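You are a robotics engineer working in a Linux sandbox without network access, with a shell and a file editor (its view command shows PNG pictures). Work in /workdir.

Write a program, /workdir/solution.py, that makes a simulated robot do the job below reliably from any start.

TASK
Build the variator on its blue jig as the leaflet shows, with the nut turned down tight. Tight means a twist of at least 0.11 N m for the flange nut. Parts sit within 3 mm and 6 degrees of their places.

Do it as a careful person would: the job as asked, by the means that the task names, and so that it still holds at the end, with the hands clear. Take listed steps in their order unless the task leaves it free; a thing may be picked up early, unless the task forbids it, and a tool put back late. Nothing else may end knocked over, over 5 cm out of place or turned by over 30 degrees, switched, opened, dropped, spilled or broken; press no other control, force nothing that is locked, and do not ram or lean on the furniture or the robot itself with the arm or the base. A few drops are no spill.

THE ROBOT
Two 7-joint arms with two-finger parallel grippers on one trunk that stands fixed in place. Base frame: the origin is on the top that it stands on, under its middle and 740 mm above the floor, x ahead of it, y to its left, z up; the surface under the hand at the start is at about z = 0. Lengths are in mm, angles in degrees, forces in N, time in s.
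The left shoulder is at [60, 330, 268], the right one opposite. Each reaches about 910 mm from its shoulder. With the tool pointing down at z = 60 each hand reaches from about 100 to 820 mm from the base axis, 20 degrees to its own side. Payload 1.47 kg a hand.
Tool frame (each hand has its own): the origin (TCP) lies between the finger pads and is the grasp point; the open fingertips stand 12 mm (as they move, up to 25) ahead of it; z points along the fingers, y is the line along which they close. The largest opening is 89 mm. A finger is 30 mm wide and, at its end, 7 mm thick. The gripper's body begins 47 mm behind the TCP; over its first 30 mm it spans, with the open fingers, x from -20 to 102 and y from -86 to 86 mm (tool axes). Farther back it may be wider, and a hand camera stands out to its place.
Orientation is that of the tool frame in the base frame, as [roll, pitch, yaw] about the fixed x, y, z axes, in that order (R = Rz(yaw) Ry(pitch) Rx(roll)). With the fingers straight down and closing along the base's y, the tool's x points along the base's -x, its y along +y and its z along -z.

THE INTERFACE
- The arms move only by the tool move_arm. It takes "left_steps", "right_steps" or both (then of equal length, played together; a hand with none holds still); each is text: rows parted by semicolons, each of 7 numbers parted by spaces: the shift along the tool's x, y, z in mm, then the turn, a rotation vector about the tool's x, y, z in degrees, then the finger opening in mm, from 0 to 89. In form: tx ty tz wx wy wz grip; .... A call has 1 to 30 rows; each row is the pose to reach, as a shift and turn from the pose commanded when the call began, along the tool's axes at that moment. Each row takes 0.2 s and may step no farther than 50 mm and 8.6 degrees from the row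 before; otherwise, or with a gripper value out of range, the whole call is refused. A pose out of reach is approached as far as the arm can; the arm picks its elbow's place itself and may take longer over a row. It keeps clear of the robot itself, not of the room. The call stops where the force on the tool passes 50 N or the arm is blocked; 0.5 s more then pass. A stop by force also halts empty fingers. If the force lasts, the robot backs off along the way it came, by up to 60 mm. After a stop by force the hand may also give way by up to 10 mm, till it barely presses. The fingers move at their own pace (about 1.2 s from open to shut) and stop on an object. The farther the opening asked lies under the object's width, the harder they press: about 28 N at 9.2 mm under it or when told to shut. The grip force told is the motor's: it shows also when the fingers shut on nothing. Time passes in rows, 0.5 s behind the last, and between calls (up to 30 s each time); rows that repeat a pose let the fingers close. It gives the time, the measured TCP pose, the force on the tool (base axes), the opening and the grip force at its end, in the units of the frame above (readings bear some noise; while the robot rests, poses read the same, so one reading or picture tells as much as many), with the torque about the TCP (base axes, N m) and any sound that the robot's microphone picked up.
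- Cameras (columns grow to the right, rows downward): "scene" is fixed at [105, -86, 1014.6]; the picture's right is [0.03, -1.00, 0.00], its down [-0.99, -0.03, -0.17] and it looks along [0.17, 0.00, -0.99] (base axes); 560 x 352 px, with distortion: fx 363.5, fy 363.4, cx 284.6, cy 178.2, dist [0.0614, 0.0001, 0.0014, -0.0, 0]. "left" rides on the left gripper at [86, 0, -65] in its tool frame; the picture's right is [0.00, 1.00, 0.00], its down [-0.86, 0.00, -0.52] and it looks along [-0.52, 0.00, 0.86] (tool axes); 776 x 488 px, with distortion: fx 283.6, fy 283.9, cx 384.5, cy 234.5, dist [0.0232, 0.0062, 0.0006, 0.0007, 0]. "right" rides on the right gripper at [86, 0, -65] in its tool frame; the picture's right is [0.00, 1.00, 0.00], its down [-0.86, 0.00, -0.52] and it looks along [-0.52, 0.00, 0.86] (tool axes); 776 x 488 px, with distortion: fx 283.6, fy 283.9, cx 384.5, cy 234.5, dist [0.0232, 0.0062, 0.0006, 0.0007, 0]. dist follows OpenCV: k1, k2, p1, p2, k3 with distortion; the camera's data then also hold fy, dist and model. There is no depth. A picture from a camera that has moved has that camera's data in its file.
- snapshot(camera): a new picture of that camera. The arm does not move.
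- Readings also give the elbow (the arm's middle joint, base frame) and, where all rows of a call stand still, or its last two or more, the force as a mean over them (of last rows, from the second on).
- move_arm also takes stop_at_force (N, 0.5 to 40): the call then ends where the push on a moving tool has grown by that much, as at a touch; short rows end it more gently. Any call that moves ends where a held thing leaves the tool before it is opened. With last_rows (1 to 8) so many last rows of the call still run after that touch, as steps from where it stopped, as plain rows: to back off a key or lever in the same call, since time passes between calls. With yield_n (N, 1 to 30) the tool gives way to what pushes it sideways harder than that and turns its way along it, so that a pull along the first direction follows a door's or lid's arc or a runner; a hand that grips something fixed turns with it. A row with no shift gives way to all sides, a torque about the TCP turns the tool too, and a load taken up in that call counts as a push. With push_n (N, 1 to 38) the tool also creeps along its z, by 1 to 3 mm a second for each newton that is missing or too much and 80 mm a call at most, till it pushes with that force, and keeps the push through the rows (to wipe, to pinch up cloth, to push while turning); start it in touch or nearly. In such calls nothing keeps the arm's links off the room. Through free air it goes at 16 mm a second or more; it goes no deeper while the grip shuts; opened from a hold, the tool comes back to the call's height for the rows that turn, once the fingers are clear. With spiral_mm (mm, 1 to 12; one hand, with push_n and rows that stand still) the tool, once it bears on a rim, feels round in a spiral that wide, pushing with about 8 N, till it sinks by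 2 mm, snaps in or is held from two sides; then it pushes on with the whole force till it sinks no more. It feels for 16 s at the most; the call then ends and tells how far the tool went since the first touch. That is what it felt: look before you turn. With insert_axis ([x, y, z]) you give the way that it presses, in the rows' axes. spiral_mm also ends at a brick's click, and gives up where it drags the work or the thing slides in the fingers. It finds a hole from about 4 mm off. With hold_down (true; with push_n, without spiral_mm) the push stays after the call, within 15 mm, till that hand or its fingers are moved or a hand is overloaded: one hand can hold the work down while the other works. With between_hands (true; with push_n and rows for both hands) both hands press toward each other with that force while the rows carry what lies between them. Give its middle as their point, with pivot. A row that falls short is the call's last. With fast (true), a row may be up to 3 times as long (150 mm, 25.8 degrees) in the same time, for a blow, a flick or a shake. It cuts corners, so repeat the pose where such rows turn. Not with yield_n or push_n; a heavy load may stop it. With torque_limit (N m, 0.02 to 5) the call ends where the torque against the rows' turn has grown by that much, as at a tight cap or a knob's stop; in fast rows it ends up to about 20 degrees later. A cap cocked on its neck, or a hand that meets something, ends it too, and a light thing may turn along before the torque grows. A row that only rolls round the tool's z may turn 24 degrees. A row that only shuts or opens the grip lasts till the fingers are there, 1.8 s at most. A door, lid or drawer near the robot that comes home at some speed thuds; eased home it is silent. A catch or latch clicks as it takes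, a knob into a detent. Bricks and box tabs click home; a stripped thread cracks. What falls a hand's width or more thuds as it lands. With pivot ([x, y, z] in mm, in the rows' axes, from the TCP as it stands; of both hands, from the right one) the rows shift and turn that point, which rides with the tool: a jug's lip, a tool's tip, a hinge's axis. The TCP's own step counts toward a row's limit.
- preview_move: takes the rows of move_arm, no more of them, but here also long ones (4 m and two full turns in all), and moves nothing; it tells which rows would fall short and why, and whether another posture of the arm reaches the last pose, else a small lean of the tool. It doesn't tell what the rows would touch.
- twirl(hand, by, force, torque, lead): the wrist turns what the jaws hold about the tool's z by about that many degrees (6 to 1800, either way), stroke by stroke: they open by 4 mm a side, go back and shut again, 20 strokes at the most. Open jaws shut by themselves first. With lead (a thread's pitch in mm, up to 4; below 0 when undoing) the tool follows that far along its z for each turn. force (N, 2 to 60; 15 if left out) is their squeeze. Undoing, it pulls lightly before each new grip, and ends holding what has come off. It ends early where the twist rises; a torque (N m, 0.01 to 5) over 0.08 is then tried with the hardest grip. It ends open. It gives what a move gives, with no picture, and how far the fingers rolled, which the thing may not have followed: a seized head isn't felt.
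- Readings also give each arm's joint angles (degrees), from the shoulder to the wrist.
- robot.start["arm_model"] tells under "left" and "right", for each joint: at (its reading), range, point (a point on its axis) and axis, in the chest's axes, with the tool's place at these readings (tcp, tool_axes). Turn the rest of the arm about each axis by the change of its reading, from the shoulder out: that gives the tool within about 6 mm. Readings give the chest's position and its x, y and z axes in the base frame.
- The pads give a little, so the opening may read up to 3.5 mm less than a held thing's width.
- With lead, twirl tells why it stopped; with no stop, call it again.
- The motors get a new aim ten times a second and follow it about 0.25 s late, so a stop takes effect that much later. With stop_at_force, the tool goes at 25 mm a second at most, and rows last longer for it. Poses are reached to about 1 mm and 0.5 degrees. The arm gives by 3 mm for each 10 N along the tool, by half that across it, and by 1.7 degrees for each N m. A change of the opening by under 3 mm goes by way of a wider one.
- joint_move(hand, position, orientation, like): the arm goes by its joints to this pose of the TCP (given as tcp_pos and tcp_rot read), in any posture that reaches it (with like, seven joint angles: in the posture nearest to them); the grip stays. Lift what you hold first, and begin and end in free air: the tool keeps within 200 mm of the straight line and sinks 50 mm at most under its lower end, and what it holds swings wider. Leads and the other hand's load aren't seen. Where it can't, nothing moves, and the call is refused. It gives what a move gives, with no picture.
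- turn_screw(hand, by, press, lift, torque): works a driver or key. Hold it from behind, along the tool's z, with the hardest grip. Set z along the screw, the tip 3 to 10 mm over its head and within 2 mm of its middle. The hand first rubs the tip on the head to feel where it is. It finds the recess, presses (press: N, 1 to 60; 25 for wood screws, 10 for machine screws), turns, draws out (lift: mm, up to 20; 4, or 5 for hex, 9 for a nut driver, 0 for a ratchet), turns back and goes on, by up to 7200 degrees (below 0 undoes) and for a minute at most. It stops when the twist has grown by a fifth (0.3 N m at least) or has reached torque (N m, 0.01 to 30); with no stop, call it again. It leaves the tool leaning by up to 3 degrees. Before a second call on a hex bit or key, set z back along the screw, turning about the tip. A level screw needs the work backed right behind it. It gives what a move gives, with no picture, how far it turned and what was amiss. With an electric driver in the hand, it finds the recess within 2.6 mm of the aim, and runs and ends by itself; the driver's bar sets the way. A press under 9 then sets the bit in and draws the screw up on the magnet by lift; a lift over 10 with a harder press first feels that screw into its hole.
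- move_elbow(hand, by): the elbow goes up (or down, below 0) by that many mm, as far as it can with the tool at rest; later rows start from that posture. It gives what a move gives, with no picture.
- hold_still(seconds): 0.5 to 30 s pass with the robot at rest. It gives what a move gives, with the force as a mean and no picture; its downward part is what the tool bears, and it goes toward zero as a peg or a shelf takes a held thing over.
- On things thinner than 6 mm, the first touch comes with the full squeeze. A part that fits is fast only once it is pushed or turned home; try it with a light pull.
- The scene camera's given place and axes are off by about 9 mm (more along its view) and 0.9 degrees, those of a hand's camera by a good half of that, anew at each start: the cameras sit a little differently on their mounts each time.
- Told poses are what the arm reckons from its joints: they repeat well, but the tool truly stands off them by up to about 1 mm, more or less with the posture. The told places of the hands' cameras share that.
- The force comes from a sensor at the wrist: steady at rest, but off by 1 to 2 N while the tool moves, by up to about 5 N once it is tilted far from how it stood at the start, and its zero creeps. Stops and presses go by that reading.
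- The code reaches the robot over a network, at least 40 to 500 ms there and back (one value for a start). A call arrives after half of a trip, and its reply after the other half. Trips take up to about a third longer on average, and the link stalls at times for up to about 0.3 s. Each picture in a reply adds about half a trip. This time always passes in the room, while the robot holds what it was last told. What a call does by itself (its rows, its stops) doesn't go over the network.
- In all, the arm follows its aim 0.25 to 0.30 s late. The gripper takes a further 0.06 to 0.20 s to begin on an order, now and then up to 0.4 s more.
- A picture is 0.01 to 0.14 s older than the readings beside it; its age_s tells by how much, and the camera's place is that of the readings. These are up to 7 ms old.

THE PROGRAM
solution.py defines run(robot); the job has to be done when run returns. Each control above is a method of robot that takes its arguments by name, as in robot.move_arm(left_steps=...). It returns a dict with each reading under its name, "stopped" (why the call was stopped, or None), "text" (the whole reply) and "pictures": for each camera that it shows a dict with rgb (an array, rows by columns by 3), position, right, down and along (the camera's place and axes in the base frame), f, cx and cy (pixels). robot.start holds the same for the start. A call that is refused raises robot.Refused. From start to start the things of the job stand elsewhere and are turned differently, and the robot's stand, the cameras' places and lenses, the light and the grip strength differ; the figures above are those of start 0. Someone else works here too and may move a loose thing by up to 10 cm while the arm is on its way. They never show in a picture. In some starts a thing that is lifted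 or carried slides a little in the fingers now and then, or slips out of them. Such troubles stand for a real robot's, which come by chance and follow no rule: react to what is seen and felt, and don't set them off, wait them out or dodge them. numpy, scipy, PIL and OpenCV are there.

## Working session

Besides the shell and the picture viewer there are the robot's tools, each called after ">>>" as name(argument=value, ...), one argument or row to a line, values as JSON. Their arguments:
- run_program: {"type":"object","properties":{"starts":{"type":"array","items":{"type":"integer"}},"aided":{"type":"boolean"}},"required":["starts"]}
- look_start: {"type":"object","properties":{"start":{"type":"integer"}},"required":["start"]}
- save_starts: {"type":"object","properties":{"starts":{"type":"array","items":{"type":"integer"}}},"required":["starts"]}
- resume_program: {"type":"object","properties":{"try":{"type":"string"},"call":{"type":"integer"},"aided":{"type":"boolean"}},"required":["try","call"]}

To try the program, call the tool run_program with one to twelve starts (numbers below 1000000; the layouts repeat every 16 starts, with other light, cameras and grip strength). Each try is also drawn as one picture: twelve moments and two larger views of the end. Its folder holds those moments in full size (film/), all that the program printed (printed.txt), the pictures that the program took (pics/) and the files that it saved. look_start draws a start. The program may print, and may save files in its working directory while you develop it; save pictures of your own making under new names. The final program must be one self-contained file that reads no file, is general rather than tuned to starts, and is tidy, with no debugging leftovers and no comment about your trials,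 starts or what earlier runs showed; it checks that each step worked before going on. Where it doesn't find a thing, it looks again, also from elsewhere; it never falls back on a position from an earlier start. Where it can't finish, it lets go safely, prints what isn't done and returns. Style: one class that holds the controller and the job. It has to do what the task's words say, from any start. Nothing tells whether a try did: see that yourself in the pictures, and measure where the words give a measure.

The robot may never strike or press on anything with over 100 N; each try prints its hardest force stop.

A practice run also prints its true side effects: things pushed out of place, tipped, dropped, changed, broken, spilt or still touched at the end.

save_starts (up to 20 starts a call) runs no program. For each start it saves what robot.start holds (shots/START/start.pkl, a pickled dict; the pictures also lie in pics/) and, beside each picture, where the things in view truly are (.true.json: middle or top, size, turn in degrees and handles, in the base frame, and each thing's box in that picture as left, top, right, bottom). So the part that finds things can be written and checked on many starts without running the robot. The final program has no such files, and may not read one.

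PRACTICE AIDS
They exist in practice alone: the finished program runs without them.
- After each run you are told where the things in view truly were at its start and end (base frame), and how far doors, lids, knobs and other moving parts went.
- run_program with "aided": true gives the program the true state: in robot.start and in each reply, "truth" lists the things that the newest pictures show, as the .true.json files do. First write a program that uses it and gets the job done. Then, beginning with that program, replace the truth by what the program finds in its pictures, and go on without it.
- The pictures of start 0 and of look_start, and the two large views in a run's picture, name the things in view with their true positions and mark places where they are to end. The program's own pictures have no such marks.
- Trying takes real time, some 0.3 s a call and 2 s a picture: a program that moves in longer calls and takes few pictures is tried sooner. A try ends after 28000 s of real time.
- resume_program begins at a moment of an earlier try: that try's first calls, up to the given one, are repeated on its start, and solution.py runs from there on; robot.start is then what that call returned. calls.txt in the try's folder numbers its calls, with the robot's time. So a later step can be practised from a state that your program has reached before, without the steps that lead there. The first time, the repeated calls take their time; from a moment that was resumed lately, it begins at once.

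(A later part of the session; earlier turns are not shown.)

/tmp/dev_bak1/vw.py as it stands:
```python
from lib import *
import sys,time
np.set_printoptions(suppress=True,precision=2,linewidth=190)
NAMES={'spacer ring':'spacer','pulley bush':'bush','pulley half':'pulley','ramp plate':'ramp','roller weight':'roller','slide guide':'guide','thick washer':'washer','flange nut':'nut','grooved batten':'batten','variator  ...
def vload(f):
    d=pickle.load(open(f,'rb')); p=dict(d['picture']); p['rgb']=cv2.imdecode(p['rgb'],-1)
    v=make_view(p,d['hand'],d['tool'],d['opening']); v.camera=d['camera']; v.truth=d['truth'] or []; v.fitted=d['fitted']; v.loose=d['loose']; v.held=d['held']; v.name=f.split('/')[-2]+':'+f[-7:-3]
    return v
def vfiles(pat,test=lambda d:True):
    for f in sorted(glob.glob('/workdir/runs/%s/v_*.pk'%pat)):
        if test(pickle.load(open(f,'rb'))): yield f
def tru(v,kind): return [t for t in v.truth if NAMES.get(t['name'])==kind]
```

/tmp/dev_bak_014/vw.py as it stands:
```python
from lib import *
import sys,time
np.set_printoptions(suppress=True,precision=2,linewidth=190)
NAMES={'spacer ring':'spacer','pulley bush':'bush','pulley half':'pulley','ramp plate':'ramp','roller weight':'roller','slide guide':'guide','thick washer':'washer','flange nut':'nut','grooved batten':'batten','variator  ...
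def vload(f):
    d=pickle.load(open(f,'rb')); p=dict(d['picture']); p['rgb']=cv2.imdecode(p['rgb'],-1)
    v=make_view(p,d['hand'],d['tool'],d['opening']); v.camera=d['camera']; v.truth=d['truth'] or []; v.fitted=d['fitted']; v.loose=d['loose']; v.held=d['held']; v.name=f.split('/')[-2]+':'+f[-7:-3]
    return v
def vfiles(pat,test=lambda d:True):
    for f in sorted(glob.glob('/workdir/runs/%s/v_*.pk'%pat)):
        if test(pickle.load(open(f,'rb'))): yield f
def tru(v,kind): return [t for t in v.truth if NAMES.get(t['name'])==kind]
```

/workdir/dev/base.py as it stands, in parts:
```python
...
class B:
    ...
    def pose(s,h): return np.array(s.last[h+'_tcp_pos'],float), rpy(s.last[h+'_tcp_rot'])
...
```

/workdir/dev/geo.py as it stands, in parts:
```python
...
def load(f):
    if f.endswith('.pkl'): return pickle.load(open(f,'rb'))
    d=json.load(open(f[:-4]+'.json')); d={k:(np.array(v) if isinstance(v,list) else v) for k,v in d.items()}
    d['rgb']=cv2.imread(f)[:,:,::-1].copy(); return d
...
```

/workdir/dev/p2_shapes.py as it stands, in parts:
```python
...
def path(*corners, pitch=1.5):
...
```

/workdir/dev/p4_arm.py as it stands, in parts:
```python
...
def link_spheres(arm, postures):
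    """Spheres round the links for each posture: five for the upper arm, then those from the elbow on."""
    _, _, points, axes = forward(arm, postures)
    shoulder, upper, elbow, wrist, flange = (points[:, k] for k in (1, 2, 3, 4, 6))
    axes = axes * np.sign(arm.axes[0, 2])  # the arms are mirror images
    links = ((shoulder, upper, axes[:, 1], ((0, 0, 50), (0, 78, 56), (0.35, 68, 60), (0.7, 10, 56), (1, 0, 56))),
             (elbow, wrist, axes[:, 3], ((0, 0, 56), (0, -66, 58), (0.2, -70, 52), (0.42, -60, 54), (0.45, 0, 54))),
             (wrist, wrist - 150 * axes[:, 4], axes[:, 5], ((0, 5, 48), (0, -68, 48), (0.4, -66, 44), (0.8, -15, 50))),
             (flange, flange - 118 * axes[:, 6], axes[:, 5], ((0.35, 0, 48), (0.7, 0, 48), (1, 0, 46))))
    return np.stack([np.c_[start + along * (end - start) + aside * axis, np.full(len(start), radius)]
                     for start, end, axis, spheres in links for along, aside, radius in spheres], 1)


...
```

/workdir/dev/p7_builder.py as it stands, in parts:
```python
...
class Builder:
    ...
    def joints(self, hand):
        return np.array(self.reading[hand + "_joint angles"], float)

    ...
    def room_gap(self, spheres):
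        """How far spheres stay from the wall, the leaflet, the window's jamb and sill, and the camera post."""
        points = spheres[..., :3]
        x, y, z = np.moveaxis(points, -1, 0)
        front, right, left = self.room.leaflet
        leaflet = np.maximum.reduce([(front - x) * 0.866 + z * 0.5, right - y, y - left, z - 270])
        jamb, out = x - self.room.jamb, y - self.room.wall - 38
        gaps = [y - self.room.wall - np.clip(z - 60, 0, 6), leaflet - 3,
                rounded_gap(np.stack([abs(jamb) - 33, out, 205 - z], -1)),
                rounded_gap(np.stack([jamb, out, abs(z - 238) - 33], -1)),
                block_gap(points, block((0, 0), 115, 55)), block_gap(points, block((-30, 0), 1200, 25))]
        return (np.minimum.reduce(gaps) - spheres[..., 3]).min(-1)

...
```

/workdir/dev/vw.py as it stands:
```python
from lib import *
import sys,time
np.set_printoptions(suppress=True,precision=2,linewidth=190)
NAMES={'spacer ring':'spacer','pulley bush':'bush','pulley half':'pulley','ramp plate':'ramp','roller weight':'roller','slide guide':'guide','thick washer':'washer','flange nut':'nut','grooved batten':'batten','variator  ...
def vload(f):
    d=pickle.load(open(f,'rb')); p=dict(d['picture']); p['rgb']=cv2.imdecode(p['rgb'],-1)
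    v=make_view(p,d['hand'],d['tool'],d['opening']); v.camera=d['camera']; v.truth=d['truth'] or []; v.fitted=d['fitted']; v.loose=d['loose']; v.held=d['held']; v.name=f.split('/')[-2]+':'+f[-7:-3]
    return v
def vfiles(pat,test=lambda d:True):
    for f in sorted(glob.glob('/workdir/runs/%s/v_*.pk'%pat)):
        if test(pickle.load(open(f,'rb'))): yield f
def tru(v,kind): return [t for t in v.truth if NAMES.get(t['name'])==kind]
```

```bash
cd /workdir/dev; sed -n '/^37[0-9] /,/^40[0-3] /p' ../runs/022_start7/log.txt | cut -c1-200 | head -50; cat > t25.py <<'E'
from vw import *
import re,glob
for run in sys.argv[1:]:
    st=pickle.load(open(sorted(glob.glob(f'/workdir/runs/{run}/state_*.pk'))[0],'rb')); b=Builder.__new__(Builder); b.__dict__.update(st); arm=b.arms['right']
    print(run,'wall',b.room.wall,'jamb',b.room.__dict__.get('jamb'))
    for l in open(f'/workdir/runs/{run}/log.txt'):
        if ' JM right' in l and 'blocked' in l:
            q=np.array(re.findall(r'\[([^\]]*)\]',l)[1].split(),float); S=link_spheres(arm,q[None])[0]
            k=np.argsort(S[:,1]-S[:,3])[:3]
            print(l.split()[0],q,*[(int(i),S[i,:3].round().tolist(),round(S[i,1]-S[i,3]-b.room.wall)) for i in k])
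E
python t25.py 022_start7 022_start29
```

```text
370 585s mv left [261.52 7.25 120.50] [-0.02 -0.45 0.20] [0.20 -0.10 0.50] 70.40 None
371 585s base pulley [248.89 5.84 21.63] [-0.13 0.34 0.06] -52.59 0.77
371 585s seated guide [211.98 3.10 48.63] [0.18 2.08 0.00] -174.07 0.48
371 585s checkpoint 13
371 585s PLAN washer seat_goals right 31.02 [413.82 -327.98 26.12] -165.00 -0.00
372 588s mv right [400.00 -340.00 380.00] [0.00 -0.10 0.00] [0.60 0.10 0.50] 37.20 None
373 591s jm left [-14 -39 0 134 -0 85 -15] [-14 -39 -1 134 -0 85 -14] None
374 593s jm right [-3 -25 0 160 0 45 -18] [-3 -25 0 160 0 45 -18] None
375 593s sight washer [414.14 -327.90 2.25] 0.00 0.97
376 595s mv right [414.14 -327.90 120.50] [0.46 0.10 0.00] [0.80 -0.30 0.20] 37.20 None
377 598s mv right [414.14 -327.90 73.20] [0.06 0.60 -0.00] [0.60 -0.10 0.40] 37.20 stopped in row 3 (right hand): the arm was blocked (forearm on something outside); the commanded pose is now the meas
378 598s sight washer [414.08 -327.74 1.85] 0.00 0.90
379 599s mv right [414.11 -327.81 64.08] [-0.21 1.91 0.02] [0.70 -0.10 0.60] 37.20 stopped in row 1 (right hand): the arm was blocked (forearm on something outside); the commanded pose is now the meas
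380 601s mv right [414.11 -327.80 63.40] [1.69 1.80 0.00] [0.70 -0.10 0.40] 37.20 stopped in row 1 (right hand): the arm was blocked (forearm on something outside); the commanded pose is now the measu
380 601s BLOCKED [1.72 1.74 37.68]
381 602s mv right [414.11 -327.80 83.40] [1.69 1.00 -0.30] [0.70 0.10 0.40] 37.20 None
382 603s mv right [414.11 -327.80 120.50] [1.69 0.90 -0.30] [0.50 -0.10 0.70] 37.20 None
382 603s PLAN washer seat_goals right 27.01 [414.08 -327.74 25.72] 165.00 -0.00
383 605s mv right [414.11 -327.80 120.50] [1.69 1.00 -0.50] [0.60 0.00 0.60] 37.20 None
384 606s jm right [3 -25 0 160 0 45 18] [3 -25 0 160 0 45 18] None
385 606s sight washer [414.02 -327.76 1.85] 0.00 0.97
386 608s mv right [414.02 -327.76 120.50] [-1.82 0.56 1.50] [0.70 0.10 0.70] 37.20 stopped in row 2 (right hand): the arm was blocked (forearm on something outside); the commanded pose is now the meas
387 609s mv right [414.02 -327.76 120.50] [0.68 -0.14 1.10] [0.50 0.00 0.30] 37.20 stopped in row 1 (right hand): the arm was blocked (forearm on something outside); the commanded pose is now the meas
388 609s sight washer [414.00 -327.80 1.97] 0.00 0.92
389 611s mv right [414.02 -327.76 120.50] [3.08 -1.24 0.50] [0.60 0.20 0.50] 37.20 stopped in row 1 (right hand): the arm was blocked (forearm on something outside); the commanded pose is now the meas
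390 612s mv right [417.09 -329.00 120.69] [2.51 -0.30 -0.09] [0.50 0.00 0.60] 37.20 stopped in row 1 (right hand): the arm was blocked (forearm on something outside); the commanded pose is now the mea
390 612s BLOCKED [5.60 -1.50 94.76]
391 613s mv right [417.09 -329.00 120.88] [2.91 0.60 0.02] [0.50 0.00 0.50] 37.20 None
391 613s PLAN washer seat_goals right 28.21 [414.00 -327.80 25.84] 135.00 -0.00
392 614s mv right [417.09 -329.00 120.88] [2.91 0.60 -0.08] [0.50 0.00 0.50] 37.20 None
393 616s jm right [8 -21 0 157 0 44 53] [7 -21 1 157 1 44 52] None
394 616s sight washer [414.10 -327.76 1.97] 0.00 0.98
395 618s mv right [414.10 -327.76 120.50] [-6.20 6.96 0.70] [0.60 0.20 0.50] 37.20 stopped in row 3 (right hand): the arm was blocked (forearm on something outside); the commanded pose is now the meas
396 619s mv right [407.90 -320.80 121.20] [2.70 -0.70 0.60] [0.60 0.10 0.40] 37.20 stopped in row 1 (right hand): the arm was blocked (forearm on something outside); the commanded pose is now the meas
397 619s sight washer [414.11 -327.70 1.94] 0.00 0.94
398 620s mv right [407.90 -320.80 121.20] [6.00 -1.40 1.20] [0.70 0.20 0.40] 37.20 stopped in row 1 (right hand): the arm was blocked (forearm on something outside); the commanded pose is now the meas
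399 622s mv right [413.90 -322.21 122.28] [3.50 -0.29 0.02] [0.50 -0.10 0.40] 37.20 stopped in row 1 (right hand): the arm was blocked (forearm on something outside); the commanded pose is now the mea
399 622s BLOCKED [3.29 5.20 96.49]
400 623s mv right [417.40 -322.50 120.94] [1.00 0.30 1.46] [0.60 -0.10 0.20] 37.20 None
022_start7 wall -493.0 jamb 118.92085444257509
402 [  4. -14.  -3. 152.  -2.  40.  41.] (6, [42.0, -400.0, 564.0], 35) (7, [99.0, -402.0, 523.0], 39) (8, [162.0, -391.0, 479.0], 48)
404 [  4. -14.  -3. 152.  -2.  40.  42.] (6, [42.0, -400.0, 564.0], 35) (7, [99.0, -402.0, 523.0], 39) (8, [162.0, -391.0, 479.0], 48)
406 [  5. -14.  -3. 152.  -2.  40.  39.] (6, [43.0, -400.0, 564.0], 35) (7, [100.0, -402.0, 523.0], 39) (8, [163.0, -389.0, 479.0], 50)
409 [  5. -14.  -3. 152.  -2.  40.  36.] (6, [43.0, -400.0, 564.0], 35) (7, [100.0, -402.0, 523.0], 39) (8, [163.0, -389.0, 479.0], 50)
411 [  6. -14.  -3. 152.  -3.  40.  32.] (6, [44.0, -401.0, 564.0], 34) (7, [102.0, -401.0, 523.0], 40) (8, [164.0, -387.0, 479.0], 52)
423 [  5. -14.  -2. 151.  -1.  40.  76.] (6, [44.0, -399.0, 564.0], 36) (7, [102.0, -400.0, 525.0], 41) (8, [165.0, -386.0, 481.0], 53)
435 [  6. -10.  -2. 149.  -1.  40. 100.] (6, [66.0, -397.0, 565.0], 38) (7, [123.0, -397.0, 524.0], 44) (8, [184.0, -383.0, 478.0], 56)
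448 [  2.  -5.  -1. 151.  -0.  34. 118.] (6, [88.0, -396.0, 564.0], 39) (7, [139.0, -399.0, 516.0], 42) (8, [196.0, -388.0, 463.0], 51)
450 [  5.  -6.  -3. 151.  -1.  36.  78.] (6, [84.0, -397.0, 564.0], 38) (7, [136.0, -399.0, 517.0], 42) (8, [193.0, -386.0, 465.0], 53)
022_start29 wall -492.0 jamb 120.077715920846
467 [  0.  -9.   0. 146.   1.  43. -27.] (6, [66.0, -396.0, 566.0], 38) (7, [124.0, -400.0, 526.0], 40) (11, [356.0, -398.0, 367.0], 46)
469 [  4.  -4.  -3. 141.   0.  44. -26.] (6, [93.0, -397.0, 564.0], 37) (7, [151.0, -399.0, 524.0], 41) (8, [215.0, -388.0, 481.0], 50)
```

View /workdir/runs/022_start7/film.png

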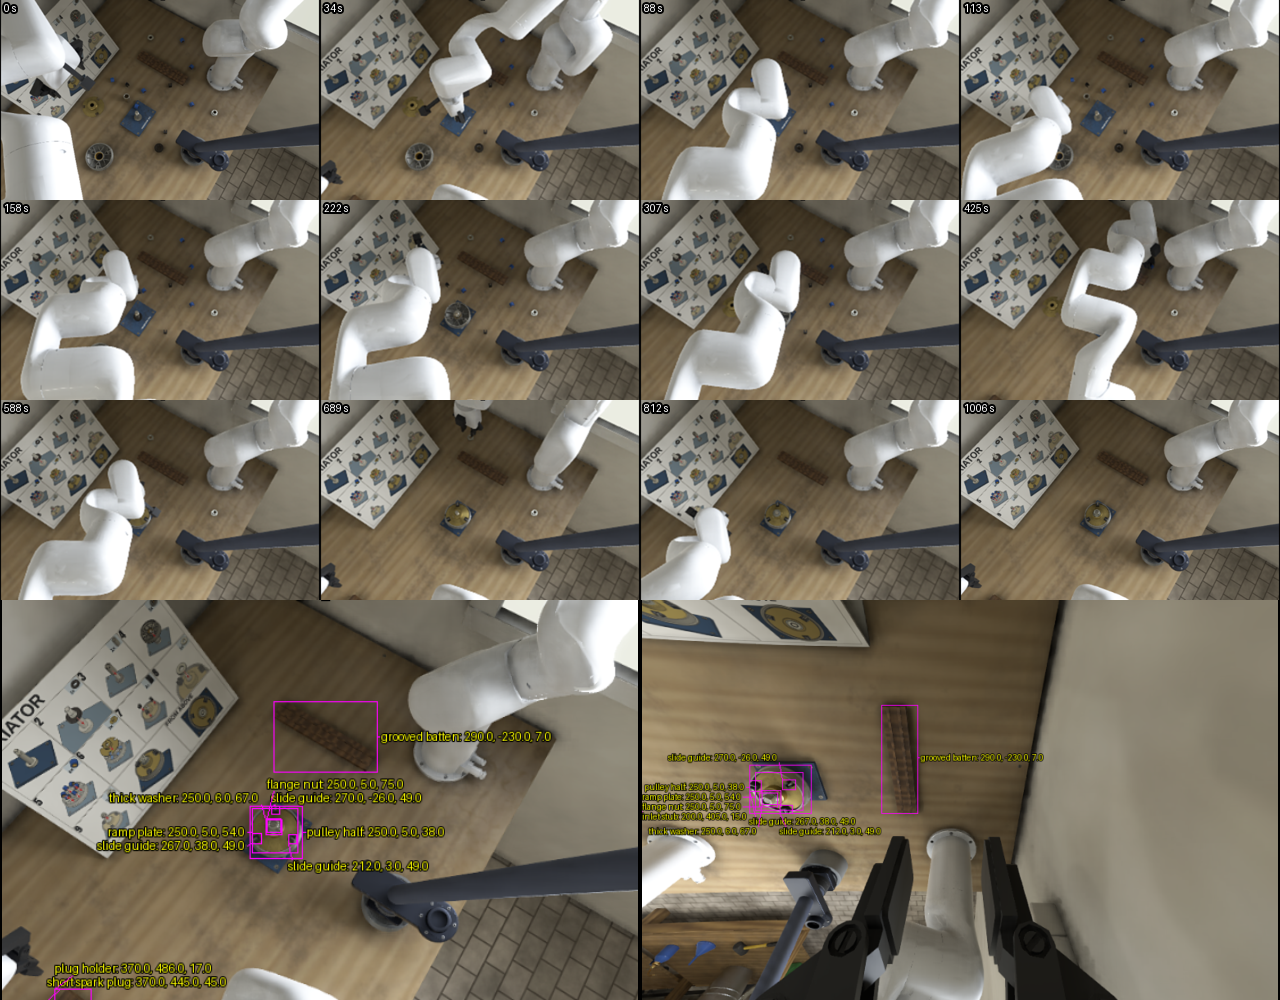

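```bash
cd /workdir/dev; cat > t26.py <<'E'
from vw import *
for s in range(16):
    r,jig,L=pickle.load(open('census%d.pk'%s,'rb'))
    b=Builder(Record(start=pickle.load(open(f'/workdir/shots/{s}/start.pkl','rb')))); q=b.joints('right'); S=link_spheres(b.arms['right'],q[None])[0]
    k=np.argsort(S[:,1]-S[:,3])[:2]
    print(s,r.wall,q.round(),*[(int(i),S[i,:3].round().tolist(),round(S[i,1]-S[i,3]-r.wall)) for i in k])
E
python t26.py; cat > t27.py <<'E'
# closest approaches without contact
from vw import *
import re,glob
rows=[]
for run in sorted(glob.glob('/workdir/runs/0[12]*_start*')):
    try: st=pickle.load(open(sorted(glob.glob(f'{run}/state_*.pk'))[0],'rb'))
    except Exception: continue
    if not os.path.exists(run+'/log.txt') or 'wall' not in st['room'].__dict__: continue
    arm=st['arms']['right']; wall=round((st['room'].wall+40)/50)*50-40; jx=st['fitted'][0].pose[0][0]
    for l in open(f'{run}/log.txt'):
        if ' jm right' in l or (' JM right' in l and 'blocked' in l):
            q=np.array(re.findall(r'\[([^\]]*)\]',l)[1].split(),float); S=link_spheres(arm,q[None])[0]
            g=S[:,1]-S[:,3]-wall; i=g.argmin()
            if g[i]<45: rows.append((round(S[i,0]-jx),round(S[i,2]),round(g[i]),int(i),'JM' in l,run[14:]))
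for r in sorted(set(rows)): print(*r,end=' | ')
E
python t27.py
```

```text
0 -637.0 [  70.  -50.  -40.  130.  -30.   93. -139.] (6, [62.0, -572.0, 454.0], 7) (4, [-17.0, -542.0, 455.0], 39)
1 -637.0 [-66. -30.  44. 127.  21.  76. 150.] (11, [329.0, -425.0, 530.0], 164) (15, [428.0, -405.0, 515.0], 184)
2 -540.0 [  47.  -29.  -14.  121.   -7.   88. -145.] (6, [39.0, -464.0, 541.0], 18) (4, [-38.0, -434.0, 524.0], 50)
3 -542.0 [  39.  -33.   -9.  125.   -5.   88. -149.] (6, [8.0, -466.0, 536.0], 18) (7, [70.0, -435.0, 549.0], 55)
4 -543.0 [  47.  -28.  -13.  122.   -6.   85. -144.] (6, [43.0, -459.0, 544.0], 26) (4, [-34.0, -430.0, 527.0], 57)
5 -640.0 [-66. -22.  36. 121.  13.  77. 145.] (11, [319.0, -496.0, 553.0], 96) (14, [420.0, -484.0, 498.0], 108)
6 -590.0 [-66. -21.  38. 122.  13.  75. 147.] (11, [328.0, -491.0, 541.0], 51) (14, [428.0, -476.0, 486.0], 66)
7 -494.0 [-56. -27.  44. 125.  19.  75. 160.] (11, [350.0, -388.0, 531.0], 58) (12, [296.0, -367.0, 547.0], 83)
8 -542.0 [  32.  -33.  -16.  126.   -9.   86. -161.] (6, [-12.0, -466.0, 531.0], 18) (7, [55.0, -449.0, 541.0], 41)
9 -538.0 [  55.  -24.  -30.  122.  -12.   80. -150.] (6, [67.0, -467.0, 540.0], 13) (7, [131.0, -438.0, 542.0], 48)
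10 -539.0 [  60.  -21.  -33.  123.  -12.   75. -148.] (6, [84.0, -457.0, 544.0], 24) (7, [147.0, -426.0, 541.0], 61)
11 -540.0 [  36.  -23.  -27.  130.  -11.   71. -166.] (6, [30.0, -454.0, 545.0], 28) (7, [99.0, -444.0, 537.0], 44)
12 -540.0 [-61. -21.  42. 115.  14.  81. 157.] (11, [360.0, -437.0, 579.0], 55) (12, [306.0, -412.0, 588.0], 84)
13 -491.0 [  22.  -27.    5.  122.    2.   85. -153.] (6, [7.0, -417.0, 555.0], 16) (7, [71.0, -389.0, 565.0], 50)
14 -540.0 [  47.  -30.  -14.  120.   -7.   89. -145.] (6, [37.0, -467.0, 539.0], 15) (4, [-40.0, -437.0, 522.0], 47)
15 -541.0 [-64. -40.  33. 135.  21.  81. 139.] (11, [256.0, -437.0, 538.0], 56) (15, [358.0, -436.0, 524.0], 57)
-419 472 42 4 False 013_start8 | -411 444 28 4 False 022_start29 | -410 474 5 6 False 013_start10 | -399 482 41 6 False 014_start13 | -393 468 41 4 False 022_start7 | -389 489 33 6 False 014_start13 | -386 509 35 6 False 022_start15 | -379 495 24 6 False 014_start13 | -374 499 33 4 False 022_start15 | -351 520 43 6 False 022_start29 | -351 526 33 6 False 022_start18 | -351 526 33 6 False 022_start9 | -351 527 35 6 False 022_start9 | -350 527 34 6 False 022_start18 | -341 499 6 4 False 022_start29 | -337 444 22 4 False 022_start6 | -326 526 13 6 False 013_start2 | -324 532 30 6 False 014_start13 | -319 535 31 6 False 022_start29 | -318 535 32 6 False 022_start7 | -318 539 36 6 False 022_start14 | -314 522 29 4 False 022_start7 | -305 544 41 6 False 013_start10 | -294 539 23 6 False 022_start9 | -287 546 22 6 False 014_start13 | -271 554 35 6 False 022_start29 | -270 540 29 4 False 022_start29 | -266 556 38 6 False 014_start13 | -265 489 27 4 False 022_start6 | -265 556 36 6 False 022_start7 | -262 543 36 4 False 022_start7 | -261 556 32 6 False 022_start7 | -260 545 39 4 False 014_start13 | -259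 556 31 6 False 022_start29 | -255 547 41 4 False 022_start29 | -254 547 40 4 False 022_start29 | -250 556 22 6 False 014_start13 | -245 562 41 6 False 022_start29 | -244 555 16 6 False 022_start7 | -244 562 42 6 False 022_start7 | -235 561 31 6 False 022_start7 | -227 523 38 6 False 022_start6 | -225 548 26 4 False 022_start29 | -207 564 32 6 False 022_start7 | -207 564 32 6 True 022_start7 | -206 564 32 6 False 022_start7 | -206 564 32 6 True 022_start7 | -205 564 31 6 False 022_start7 | -205 564 31 6 True 022_start7 | -205 564 33 6 False 022_start7 | -205 564 33 6 True 022_start7 | -202 565 35 6 False 022_start7 | -199 567 45 6 False 014_start13 | -196 566 38 6 True 014_start13 | -193 565 33 6 False 014_start13 | -191 566 38 6 True 014_start13 | -189 566 38 6 True 014_start13 | -184 566 36 6 True 022_start29 | -183 565 35 6 False 022_start7 | -183 565 35 6 True 022_start7 | -182 566 36 6 False 014_start13 | -181 566 36 6 False 022_start29 | -170 566 41 6 False 014_start13 | -168 566 42 6 False 022_start7 | -165 564 35 6 True 022_start7 | -161 564 36 6 False 022_start7 | -161 564 36 6 True 022_start7 | -161 565 39 6 False 022_start29 | -159 564 36 6 False 022_start7 | -157 564 35 6 True 022_start29 | -150 564 40 6 False 022_start7 | -143 563 39 6 False 022_start7 | -136 562 41 6 False 014_start13 | -132 364 34 16 False 014_start1 | -130 511 32 4 False 013_start8 | -129 560 39 6 False 022_start29 | -127 367 31 16 False 014_start1 | -111 370 43 11 False 014_start9 | -83 385 41 11 False 013_start8 | -33 339 44 11 False 022_start7 | -16 364 45 11 False 022_start12 | -1 299 23 11 False 019_start1 | 0 338 24 11 False 019_start1 | 3 301 21 11 False 019_start1 | 3 302 27 11 False 020_start1 | 3 303 21 11 False 019_start1 | 11 301 34 11 False 019_start1 | 28 357 42 11 False 022_start7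 | 28 368 33 11 False 022_start7 | 29 213 7 16 False 019_start1 | 34 213 12 16 False 019_start1 | 34 213 12 16 False 020_start1 | 35 328 37 11 False 019_start1 | 35 328 37 11 False 020_start1 | 38 210 16 16 False 019_start1 | 39 328 41 11 False 019_start1 | 42 210 21 16 False 019_start1 | 43 365 16 11 False 013_start10 | 
```

```bash
cd /workdir/dev; python - <<'E'
s=open('p4_arm.py').read()
s=s.replace("(0.2, -70, 52), (0.42, -60, 54)","(0.2, -70, 59), (0.42, -62, 57)")
open('p4_arm.py','w').write(s)
s=open('p7_builder.py').read()
s=s.replace("y - self.room.wall - 38","y - self.room.wall - 44")
open('p7_builder.py','w').write(s)
E
sed -n '/^25[5-9] /,/^26[8] /p' ../runs/022_start6/log.txt | cut -c1-170 | head -50; grep -n "PLAN" ../runs/022_start6/log.txt | cut -c1-150; cat crops.py pick.py
```

```text
255 391s mv right [228.35 -82.93 124.45] [-0.25 -0.27 -0.25] [-0.50 0.00 -0.10] 70.00 None
256 391s base pulley [249.34 -94.61 22.21] [-0.54 -0.37 -0.04] 60.97 0.82
256 391s seated roller [226.91 -81.57 37.21] [1.18 -0.06 0.00] 150.63 0.79
256 391s checkpoint 8
256 391s PLAN roller seat_goals right 25.20 [118.69 -152.25 39.16] 53.06 -25.00
257 393s mv right [228.35 -82.93 124.45] [-0.25 -0.27 -0.25] [-0.40 -0.10 -0.40] 23.10 None
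258 395s jm right [85 -29 -20 159 -3 72 -162] [84 -28 -19 159 -2 72 -163] None
259 395s sight roller [116.42 -153.73 9.00] 52.39 0.81
260 396s mv right [118.07 -151.59 124.45] [-0.07 -0.21 -0.15] [0.10 0.00 -0.40] 23.10 None
261 398s mv right [118.07 -151.59 75.44] [0.03 -0.01 0.06] [0.00 -0.30 -0.40] 23.10 None
262 398s sight roller [116.40 -153.76 8.99] 52.57 0.41
263 399s mv right [118.04 -151.61 75.44] [0.16 0.11 0.26] [-0.20 -0.20 -0.10] 23.10 None
264 401s mv right [118.04 -151.61 39.16] [0.36 -0.29 0.04] [-0.10 0.10 -0.10] 23.10 None
265 403s mv right [118.04 -151.61 39.16] [0.26 -0.19 0.04] [-0.50 -0.30 -0.10] 2.00 None
265 403s MISSED 2.00
266 404s mv right [118.04 -151.61 39.16] [0.26 -0.29 0.04] [-0.40 0.10 -0.20] 22.00 None
267 405s mv right [118.04 -151.61 59.16] [0.16 -0.69 -0.06] [-0.30 -0.20 -0.30] 22.00 None
268 406s mv right [118.04 -151.61 124.45] [-0.04 -0.69 0.15] [-0.10 -0.40 -0.20] 22.00 None
26:38 66s PLAN roller table_goals left 9.51 [232.03 -149.50 47.16] 41.27 -25.00
50:61 117s PLAN spacer seat_goals left 3.74 [117.10 -43.84 25.84] 135.00 -0.00
75:81 145s PLAN bush seat_goals right 8.09 [347.82 -159.93 49.39] 180.00 -0.00
100:102 174s PLAN pulley table_goals left 39.88 [86.67 186.97 44.81] -142.65 -30.00
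122:123 208s PLAN pulley seat_goals left 4.10 [254.67 104.31 40.64] 120.05 -0.00
148:145 238s PLAN roller seat_goals left 9.36 [301.11 23.69 38.84] 149.50 -10.00
173:165 264s PLAN roller seat_goals left 11.16 [371.82 -45.60 39.16] 180.00 -25.00
200:187 293s PLAN roller seat_goals left 12.66 [208.70 24.88 39.16] 159.84 -25.00
226:208 322s PLAN roller seat_goals left 15.73 [393.44 -135.51 39.16] 102.99 -25.00
253:230 353s PLAN roller seat_goals right 18.03 [383.90 -227.77 39.16] 125.59 -25.00
284:256 391s PLAN roller seat_goals right 25.20 [118.69 -152.25 39.16] 53.06 -25.00
298:268 406s PLAN roller seat_goals right 34.58 [126.92 -140.00 33.84] -127.43 15.00
349:328 508s PLAN roller table_goals left 27.92 [221.30 -165.45 36.22] 83.15 10.00
358:336 520s PLAN roller table_goals left 32.61 [272.80 -162.52 34.00] 91.69 -0.00
445:447 713s PLAN roller table_goals left 36.81 [269.80 -164.29 36.22] 91.72 10.00
import sys,glob,cv2,numpy as np
from geo import grid
d=glob.glob('/workdir/runs/'+sys.argv[1]+'*')[0]; lo=int(sys.argv[2]) if len(sys.argv)>2 else 0; hi=int(sys.argv[3]) if len(sys.argv)>3 else 9999
fs=[f for f in sorted(glob.glob(d+'/c_*.jpg')) if lo<=int(f.split('/')[-1].split('_')[1])<=hi and (len(sys.argv)<5 or any(k in f for k in sys.argv[4:]))]
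ims=[cv2.imread(f) for f in fs][:24]
if len(ims)>8: ims=[cv2.resize(i,(270,270),interpolation=cv2.INTER_AREA) for i in ims]
cv2.imwrite('a.png',grid(ims,4 if len(ims)<=8 else 5 if len(ims)<=20 else 6))
import sys,glob,cv2
from geo import grid
fs=[]
for a in sys.argv[1:]:
    r,n,*k=a.split(':'); fs+=[f for f in sorted(glob.glob('/workdir/runs/%s/c_%04d_*'%(r,int(n)))) if not k or k[0] in f]
ims=[cv2.imread(f) for f in fs]
if len(ims)>8: ims=[cv2.resize(i,(270,270),interpolation=cv2.INTER_AREA) for i in ims]
cv2.imwrite('a.png',grid(ims,4 if len(ims)<=8 else 5))
```

```bash
cd /workdir/dev; sed -n '/^19[7-9] /,/^21[0] /p' ../runs/022_start9/log.txt | cut -c1-170 | head -50; cat p2_shapes.py
```

```text
197 342s mv left [401.02 -29.17 134.26] [-0.12 0.17 -0.16] [0.30 0.30 -0.30] 14.00 None
198 344s jm left [52 8 0 123 -27 52 89] [50 8 1 123 -27 52 89] None
199 346s jm left [51 7 0 125 -7 51 21] [45 7 7 125 -8 52 22] None
200 348s jm left [51 6 0 128 13 51 -46] [49 6 2 128 13 51 -46] None
201 350s jm left [50 4 0 130 33 51 -114] [45 4 5 130 32 51 -114] None
202 350s hold [-0.10 -0.38 -0.01] [0.00 -0.00 0.41] 0.65
202 350s base pulley [300.13 -44.66 22.23] [-1.00 -0.76 0.43] 67.82 0.72
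203 352s mv left [280.70 -59.26 134.26] [-0.20 -0.14 -0.06] [-0.40 -0.50 -0.60] 14.00 None
204 355s mv left [280.70 -59.26 72.70] [-0.30 0.06 -0.10] [-0.40 -0.70 -0.70] 14.00 None
204 355s short roller 0 0 -0.10
205 357s mv left [280.70 -59.26 72.70] [-0.50 -0.04 0.10] [-0.40 -0.50 -0.50] 17.30 None
206 358s mv left [280.70 -59.26 92.70] [0.10 -0.04 0.00] [-0.50 -0.90 -0.60] 17.30 None
207 360s mv left [280.70 -59.26 124.45] [-0.30 0.46 -0.25] [-0.20 -0.50 -0.70] 17.30 None
208 361s mv left [280.70 -59.26 124.45] [-0.10 0.26 -0.25] [-0.40 -0.50 -0.70] 69.90 None
209 361s base pulley [299.61 -44.37 22.20] [-0.51 0.29 -0.03] 65.62 0.84
209 361s seated roller [280.78 -56.91 37.20] [3.12 3.18 0.00] -139.57 0.74
209 361s NOT SEATED roller
210 364s jm left [54 -5 1 141 17 40 -57] [50 -5 5 141 17 40 -58] None
# ---------------------------------------------------------------- the parts
# Each shape stands on z = 0 of its own frame. Edges are rows of a point and a tangent;
# "sides" are cylinders (radius, foot, top), whose outline depends on the view.

def ring(radius, z, centre=(0, 0)):
    a = np.linspace(0, 2 * np.pi, int(np.clip(radius * 5, 16, 84)), endpoint=False)
    return np.c_[centre[0] + radius * np.cos(a), centre[1] + radius * np.sin(a), z + 0 * a,
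                 -np.sin(a), np.cos(a), 0 * a]


def path(*corners, pitch=1.5):
    rows = []
    for a, b in itertools.pairwise(np.array(corners, float)):
        count = max(1, int(length(b - a) / pitch))
        share = (np.arange(count)[:, None] + 0.5) / count
        rows.append(np.c_[a + share * (b - a), np.tile(unit(b - a), (count, 1))])
    return np.vstack(rows)


def prism(corners, foot, top, pitch=1.5):
    loops = [path(*[(x, y, z) for x, y in corners + corners[:1]], pitch=pitch) for z in (foot, top)]
    return np.vstack(loops + [path((x, y, foot), (x, y, top), pitch=pitch) for x, y in corners])


def repeated(edges, times):
    return np.vstack([(edges.reshape(-1, 3) @ spin(360 * k / times).T).reshape(-1, 6) for k in range(times)])


def folded(x, y, times):
    """Coordinates along and across the nearest of so many equally spaced spokes."""
    angle = wrap(np.arctan2(y, x), 2 * np.pi / times)
    return np.hypot(x, y) * np.cos(angle), np.hypot(x, y) * np.abs(np.sin(angle))


def tube(radius, bore, height, tone):
    return Record(radius=radius, height=height, period=0, tone=tone, mark=(height, radius, bore),
                  sides=[(radius, 0, height)],
                  edges=np.vstack([ring(r, z) for r in (radius, bore) for z in (0, height)]),
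                  solid=lambda x, y, z, r: (r < radius) & (r > bore))


def jig_shape():
    corners = [(45, 60), (-45, 60), (-45, -60), (45, -60)]
    screws = [ring(4.45, 8.5, (x, y)) for x in (-36, 36) for y in (-51, 51)]
    return Record(radius=50, height=79, period=180, sides=[(15, 8, 16), (7.5, 16, 62), (6, 64, 77)],
                  edges=np.vstack([prism(corners, 0, 7.6, 5), ring(15, 16), ring(7.5, 62), ring(4.6, 79)] + screws),
                  solid=lambda x, y, z, r: ((abs(x) < 45) & (abs(y) < 60) & (z < 7.6)) | ((r < 15) & (z < 16))
                  | ((r < 7.5) & (z < 62)) | (r < np.minimum(6, 83.6 - z)))


def pulley_shape():
    """A rib lies along x; the roller channels lie 30 degrees to either side of it."""
    def solid(x, y, z, r):
        along, across = folded(x, y, 3)
        return (((r > 12.3) & (r < 17) & (z < 22)) | ((r > 44.2) & (r < 47) & (z > 10) & (z < 28))
                | ((r > 17) & (r < 50) & (z < 10)) | ((r < 45) & (along > 31) & (across < 6) & (z < 18))
                | ((r < 45) & (along > 35) & (across < 2)))

    rib = [path((43, 2, 32), (35, 2, 32), (35, -2, 32), (43, -2, 32)),
           path((41, 6, 18), (31, 6, 18), (31, -6, 18), (41, -6, 18))]
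    walls = [(path((20, y, 14.3), (40, y, 14.3), pitch=4).reshape(-1, 3) @ spin(30).T).reshape(-1, 6) for y in (-9, 9)]
    return Record(radius=50, height=33, period=120, tone="plain", mark=(22, 17, 14), sides=[(47, 12, 28)], solid=solid,
                  edges=np.vstack([ring(50, 10), ring(47, 28), ring(44.2, 27.3), ring(17, 22), ring(14, 22),
                                   repeated(np.vstack(rib), 3), repeated(np.vstack(walls), 6)]))


def ramp_shape():
    """A notch lies along x."""
    def solid(x, y, z, r):
        along, across = folded(x, y, 3)
        plate = (r < 43) & (z < 13 - r / 4) & (z > 10.7 - r / 4) & ~((along > 30.6) & (across < 6.6))
        return np.where(r < 18.4, (r > 7.6) & (z > 6) & (r + z < 38), plate)

    rim = ring(43, 2.3)
    notch = path((42.4, 6.6, 2.3), (30.6, 6.6, 5.2), (30.6, -6.6, 5.2), (42.4, -6.6, 2.3))
    return Record(radius=43, height=21, period=120, tone="plain", mark=(2, 43), sides=[(18.4, 9, 19.5)], solid=solid,
                  edges=np.vstack([rim[folded(*rim[:, :2].T, 3)[1] > 7], repeated(notch, 3), ring(7.6, 21),
                                   ring(18.4, 19.6)]))


def guide_shape():
    """The slot opens toward x."""
    corners = [(-6, -6), (6, -6), (6, -2.5), (-2.45, -2.5), (-2.45, 2.5), (6, 2.5), (6, 6), (-6, 6)]
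    return Record(radius=8.5, height=18, period=360, tone="dark", mark=(10,), sides=[], edges=prism(corners, 0.3, 17.7),
                  solid=lambda x, y, z, r: (abs(x) < 6) & (abs(y) < 6) & ((abs(y) > 2.5) | (x < -2.45)))


def nut_shape():
    """A corner lies along x."""
    corners = [tuple(spin(a)[:2, 0] * 10.8) for a in range(0, 360, 60)]
    return Record(radius=11.8, height=13, period=60, tone="plain", mark=(13, 10, 6.3), sides=[],
                  edges=np.vstack([prism(corners, 2.5, 12.8), ring(6.3, 13), ring(6.3, 0), ring(11.8, 1)]),
                  solid=lambda x, y, z, r: (r > 6.3) & np.where(z < 1, r < 11.8, folded(y, x, 6)[0] < 9.35))


def batten_shape():
    ridges = [path((x, -115, 13), (x, 115, 13), pitch=12) for x in (-11.8, -7.4, 7.4, 11.8)]
    return Record(radius=117, height=13, period=180, sides=[],
                  edges=np.vstack([prism([(22, 115), (-22, 115), (-22, -115), (22, -115)], 0, 8, 6)] + ridges),
                  solid=lambda x, y, z, r: (abs(x) < 22) & (abs(y) < 115) & ((z < 8) | (abs(abs(x) - 9.6) < 2.2)))


SHAPES = {
    "jig": jig_shape(),
    "batten": batten_shape(),
    "spacer": tube(17, 7.7, 6, "plain"),
    "bush": tube(12, 7.7, 40, "plain"),
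    "pulley": pulley_shape(),
    "roller": tube(9, 5, 14, "blue"),
    "ramp": ramp_shape(),
    "guide": guide_shape(),
    "washer": tube(14, 6.5, 4.5, "plain"),
    "nut": nut_shape(),
}


def is_inside(kind, points):
    x, y, z = np.moveaxis(points, -1, 0)
    return (z > 0) & (z < SHAPES[kind].height) & SHAPES[kind].solid(x, y, z, np.hypot(x, y))


def middle(kind, pose):
    return pose[0] + pose[1][:, 2] * SHAPES[kind].height / 2


def centred(kind, centre, axes):
    """The pose of a part with its middle at this place."""
    return centre - axes[:, 2] * SHAPES[kind].height / 2, axes


def blocks_of(kind, pose):
    """Upright blocks with rounded corners that enclose a thing."""
    shape, centre, axis = SHAPES[kind], middle(kind, pose), pose[1][:, 2]
    if kind == "jig":
        return [block(centre, 8, half=(45, 60), axes=pose[1]), block(centre, 16, 15), block(centre, 79, 7.5)]
    if abs(axis[2]) > 0.9 and kind not in ("guide", "batten"):
        return [block(centre, centre[2] + shape.height / 2, shape.radius)]
    axes = spin(bearing(pose[1][:, 0] if abs(axis[2]) > 0.9 else axis))
    reach = abs((place_points(pose, shape.edges[:, :3]) - centre) @ axes).max(0)
    return [block(centre, centre[2] + reach[2], half=reach[:2], axes=axes)]
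```

```bash
cd /workdir/dev; python pick.py 022_start9:202 022_start9:209 022_start6:259 022_start6:262 022_start6:279; ls ../runs/022_start6/c_02[5-8]*; cat p3_vision.py
```

```text
../runs/022_start6/c_0256_048_base.jpg
../runs/022_start6/c_0256_049_seated.jpg
../runs/022_start6/c_0259_050_sight.jpg
../runs/022_start6/c_0262_051_sight.jpg
../runs/022_start6/c_0273_052_sight.jpg
# ---------------------------------------------------------------- pictures

WOOD = np.float32([110, 90, 60])


def tip_depth(opening):
    """How far the fingertips stand ahead of the TCP."""
    return np.sqrt(55.0 ** 2 - ((opening - 17) / 2) ** 2) - 29.5


def pack(image):
    return np.int16(np.clip(image, -32, 32) * 1000)


def sample(packed, pixels):
    """A packed image's values at a two-dimensional array of pixel positions."""
    return cv2.remap(packed, pixels.astype(np.float32), None, cv2.INTER_LINEAR) * np.float32(0.001)


def make_view(picture, hand, tool, opening):
    """A picture with its camera, its tones as against the wood's and its fields of edge directions."""
    axes = Rotation.from_matrix(np.array([picture[k] for k in ("right", "down", "along")], float).T).as_matrix()
    told, colours = (np.array(picture["position"], float), axes), picture["rgb"][..., :3] + np.float32(4)
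    view = Record(size=np.array(colours.shape[1::-1]), hand=hand, tool=tool, opening=opening, told=told, camera=told,
                  focal=np.array([picture["f"], picture.get("fy", picture["f"])]),
                  centre=np.array([picture["cx"], picture["cy"]]), dist=picture.get("dist", np.zeros(5)))
    table = np.stack(np.meshgrid(np.arange(50, 490, 6), np.arange(-480, 330, 6), 0), -1)[:, :, 0]
    columns, rows = project(view, table)[in_sight(view, table)].astype(int).T
    wood = np.median(colours[rows, columns] if len(rows) > 100 else colours.reshape(-1, 3), axis=0)
    tones = np.sqrt(cv2.GaussianBlur(colours / wood, (0, 0), 0.6) * WOOD)
    field = edge_field(tones)
    view.tones, view.fields = pack(tones), (pack(field), pack(cv2.GaussianBlur(field, (0, 0), 1.0) * 1.2))
    return view


def shades_at(view, pixels):
    """The colours at these pixels, as multiples of the wood's."""
    return sample(view.tones, pixels) ** 2 / WOOD


def edge_field(tones):
    """At each pixel the edge's strength (up to 1) and its doubled direction, as a vector."""
    gx, gy = (cv2.Sobel(tones, cv2.CV_32F, k, 1 - k, scale=1 / 8) for k in (1, 0))
    xx, xy, yy = (gx * gx).sum(2), (gx * gy).sum(2), (gy * gy).sum(2)
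    return np.dstack([xx - yy, 2 * xy]) / (xx + yy + 0.25 ** 2)[..., None]


def remounted(view, mount):
    """The camera's pose with a shift and a turn on its mount."""
    return compose(view.told, (mount[:3], turn(mount[3:])))


def project(view, points, camera=None):
    position, axes = camera or view.camera
    local = (points - position) @ axes
    depth = np.maximum(local[..., 2], 1e-3)
    x, y = np.clip(local[..., 0] / depth, -3, 3), np.clip(local[..., 1] / depth, -3, 3)
    k1, k2, p1, p2, k3 = view.dist
    r2 = x * x + y * y
    gain = 1 + r2 * (k1 + r2 * (k2 + r2 * k3))
    return np.stack([x * gain + 2 * p1 * x * y + p2 * (r2 + 2 * x * x),
                     y * gain + 2 * p2 * x * y + p1 * (r2 + 2 * y * y)], -1) * view.focal + view.centre


def in_sight(view, points, margin=3):
    """Which points lie in the picture and not behind the hand's own fingers."""
    pixels = project(view, points)
    seen = ((pixels > margin) & (pixels < view.size - [margin + 1, 50])).all(-1)
    if view.tool is not None:
        eye = place_points(invert(view.tool), view.camera[0])
        ray = place_points(invert(view.tool), points) - eye
        tip = tip_depth(view.opening)
        for out, behind in ((0, -1), (3, -1), (7.5, -1), (13, 7), (20, 24), (30, 30), (42, 36)):
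            share = (view.opening / 2 + out - eye[1] * np.sign(ray[..., 1])) / (abs(ray[..., 1]) + 1e-6)
            x, z = eye[0] + share * ray[..., 0], eye[2] + share * ray[..., 2]
            seen &= ~((share < 1) & (abs(x) < 18) & (z < tip - behind))
    return seen


def visible_edges(view, kind, pose, others=()):
    """The edge points of a part that the camera sees, in the part's frame, and their normals in the picture."""
    shape = SHAPES[kind]
    eye = place_points(invert(pose), view.camera[0])
    edges = [shape.edges]
    for radius, foot, top in shape.sides:
        if apart(eye, UP) > radius * 1.5:
            for side in (-1, 1):
                x, y = spin(bearing(eye) + side * np.degrees(np.arccos(radius / apart(eye, UP))))[:2, 0] * radius
                edges.append(path((x, y, foot), (x, y, top)))
    points, tangents = np.hsplit(np.vstack(edges), 2)
    rays = points[:, None] + unit(eye - points)[:, None] * np.geomspace(0.8, 90, 36)[:, None]
    seen = ~is_inside(kind, rays).any(1)
    for other, place in others:
        seen &= ~is_inside(other, place_points(compose(invert(place), pose), rays)).any(1)
    world = place_points(pose, points)
    along = project(view, world + tangents @ pose[1].T) - project(view, world)
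    seen &= in_sight(view, world) & (length(along) > 0.3 * view.focal[0] / length(eye))
    return points[seen], unit(along[seen])[:, ::-1] * [-1, 1]


def support(view, kind, pose, shifts=np.zeros((1, 3)), others=(), coarse=False):
    """How well the picture's edges follow the part's (up to 1) for each shift, and on how many points."""
    points, normals = visible_edges(view, kind, pose, others)
    if len(points) < 8:
        return np.zeros(len(shifts)), 0
    found = sample(view.fields[coarse], project(view, place_points(pose, points) + shifts[:, None]))
    doubled = np.c_[normals[:, 0] ** 2 - normals[:, 1] ** 2, 2 * normals.prod(1)]
    return (found * doubled).sum(2).mean(1), len(points)


def score(views, kind, pose, shifts=np.zeros((1, 3)), others=(), coarse=False):
    results = [support(view, kind, pose, shifts, others, coarse) for view in views]
    return sum(value * count for value, count in results) / max(20, sum(count for _, count in results))


def match_edges(view, kind, pose, reach, others=()):
    """For each visible edge point the nearest strong edge across it: points, pixels, normals, weights."""
    points, normals = visible_edges(view, kind, pose, others)
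    if not len(points):
        return points, normals, normals, np.zeros(0)
    pixels = project(view, place_points(pose, points))
    steps = np.arange(-reach - 0.5, reach + 0.6, 0.25)
    across = pixels[:, None] + steps[:, None] * normals[:, None]
    profile = sum(sample(view.tones, across + k * normals[:, None, ::-1] * [-1, 1]) for k in (-1, 0, 1)) / 3
    slope, steps = length(profile[:, 4:] - profile[:, :-4]), steps[2:-2]
    slope = ndimage.gaussian_filter1d(slope, 1.5, axis=1, mode="nearest")
    peaks = (slope[:, 1:-1] >= slope[:, :-2]) & (slope[:, 1:-1] > slope[:, 2:])
    merit = peaks * np.sqrt(slope[:, 1:-1]) * np.exp(-(steps[1:-1] / reach) ** 2)
    best, rows = merit.argmax(1) + 1, np.arange(len(points))
    before, peak, after = (slope[rows, best + k] for k in (-1, 0, 1))
    offset = steps[best] + 0.125 * (before - after) / np.minimum(before - 2 * peak + after, -1e-6)
    weights = peaks.any(1) * peak ** 2 / (peak ** 2 + 0.5 ** 2)
    return points, pixels + np.clip(offset, -reach, reach)[:, None] * normals, normals, weights


def misfit(view, match, pose, camera=None):
    """The robustly weighted distances of a part's edge points from their matches."""
    points, pixels, normals, weights = match
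    error = ((project(view, place_points(pose, points), camera) - pixels) * normals).sum(1) / 0.4
    return np.sign(error) * np.sqrt(weights * np.log1p(error ** 2))


def refine(views, kind, pose, freedom, others=(), reaches=(3, 2, 1.5), frame=np.eye(3)):
    """Fits a part's pose to the edges; freedom is the likely shift and turn along each axis of the frame."""
    free = np.flatnonzero(freedom)
    centre, axes = middle(kind, pose), pose[1]

    def moved(values):
        change = np.zeros(6)
        change[free] = values * np.array(freedom)[free]
        return centred(kind, centre + frame @ change[:3], turn(frame @ change[3:]) @ axes)

    def residuals(values):
        return np.concatenate([misfit(v, m, moved(values)) for v, m in zip(views, matches)] + [values])

    values = np.zeros(len(free))
    for reach in reaches:
        matches = [match_edges(view, kind, moved(values), reach, others) for view in views]
        values = least_squares(residuals, values, method="lm", xtol=1e-3, ftol=1e-4).x
    return moved(values)


def search(views, kind, poses, span, others=()):
    """The best fit near any of the poses, shifted on the level by up to span: (score, pose)."""
    step = 1.5 * min(length(view.camera[0] - poses[0][0]) for view in views) / views[0].focal[0]
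    offsets = np.linspace(-span, span, 1 + 2 * int(np.ceil(span / step)))
    shifts = np.array([(x, y, 0) for x in offsets for y in offsets])
    rough = []
    for pose in poses:
        scores = score(views, kind, pose, shifts, others, coarse=True)
        rough.append((scores.max(), (pose[0] + shifts[scores.argmax()], pose[1])))
    fits = []
    for _, pose in sorted(rough, key=first, reverse=True)[:3]:
        round_about = SHAPES[kind].period == 0 and abs(pose[1][2, 2]) > 0.9
        pose = refine(views, kind, pose, [2, 2, 0, 0, 0, 0 if round_about else 8], others, (2.5, 1.5))
        fits.append((score(views, kind, pose, others=others)[0], pose))
    return max(fits, key=first)


def fit_mount(views, jig):
    """How the camera truly sits on its hand, and the jig's pose, from pictures of the jig."""
    sights = []
    for view in views:
        view.camera = view.told
        if in_sight(view, jig[0]) and length(view.camera[0] - jig[0]) < 400:
            _, pose = search([view], "jig", [raised(jig, z) for z in range(-18, 19, 6)], 20)
            pose = refine([view], "jig", pose, [3, 3, 6, 1, 1, 2], reaches=(4, 3, 2, 1.5))
            if score([view], "jig", pose)[0] > 0.45:
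                sights.append((view, match_edges(view, "jig", pose, 1.5), pose))
    if len(sights) < 3:
        return None

    def jig_pose(values):
        return at_height(values[6:8], 0), spin(values[8])

    def first_residuals(values):
        seen = [compose(remounted(view, values[:6]), compose(invert(view.told), pose)) for view, _, pose in sights]
        return np.concatenate([np.r_[pose[0] - jig_pose(values)[0], turn_vector(pose[1] @ spin(-values[8]))]
                               for pose in seen] + [values[:6] / [5, 5, 5, 0.6, 0.6, 0.6] * 0.3])

    def residuals(values):
        return np.concatenate([misfit(view, match, jig_pose(values), remounted(view, values[:6]))
                               for view, match, _ in sights] + [values[:6] / [5, 5, 5, 0.6, 0.6, 0.6]])

    values = least_squares(first_residuals, np.r_[np.zeros(6), jig[0][:2], bearing(jig[1][:, 0])], loss="soft_l1").x
    values = least_squares(residuals, values, method="lm").x
    return values[:6], jig_pose(values)
```

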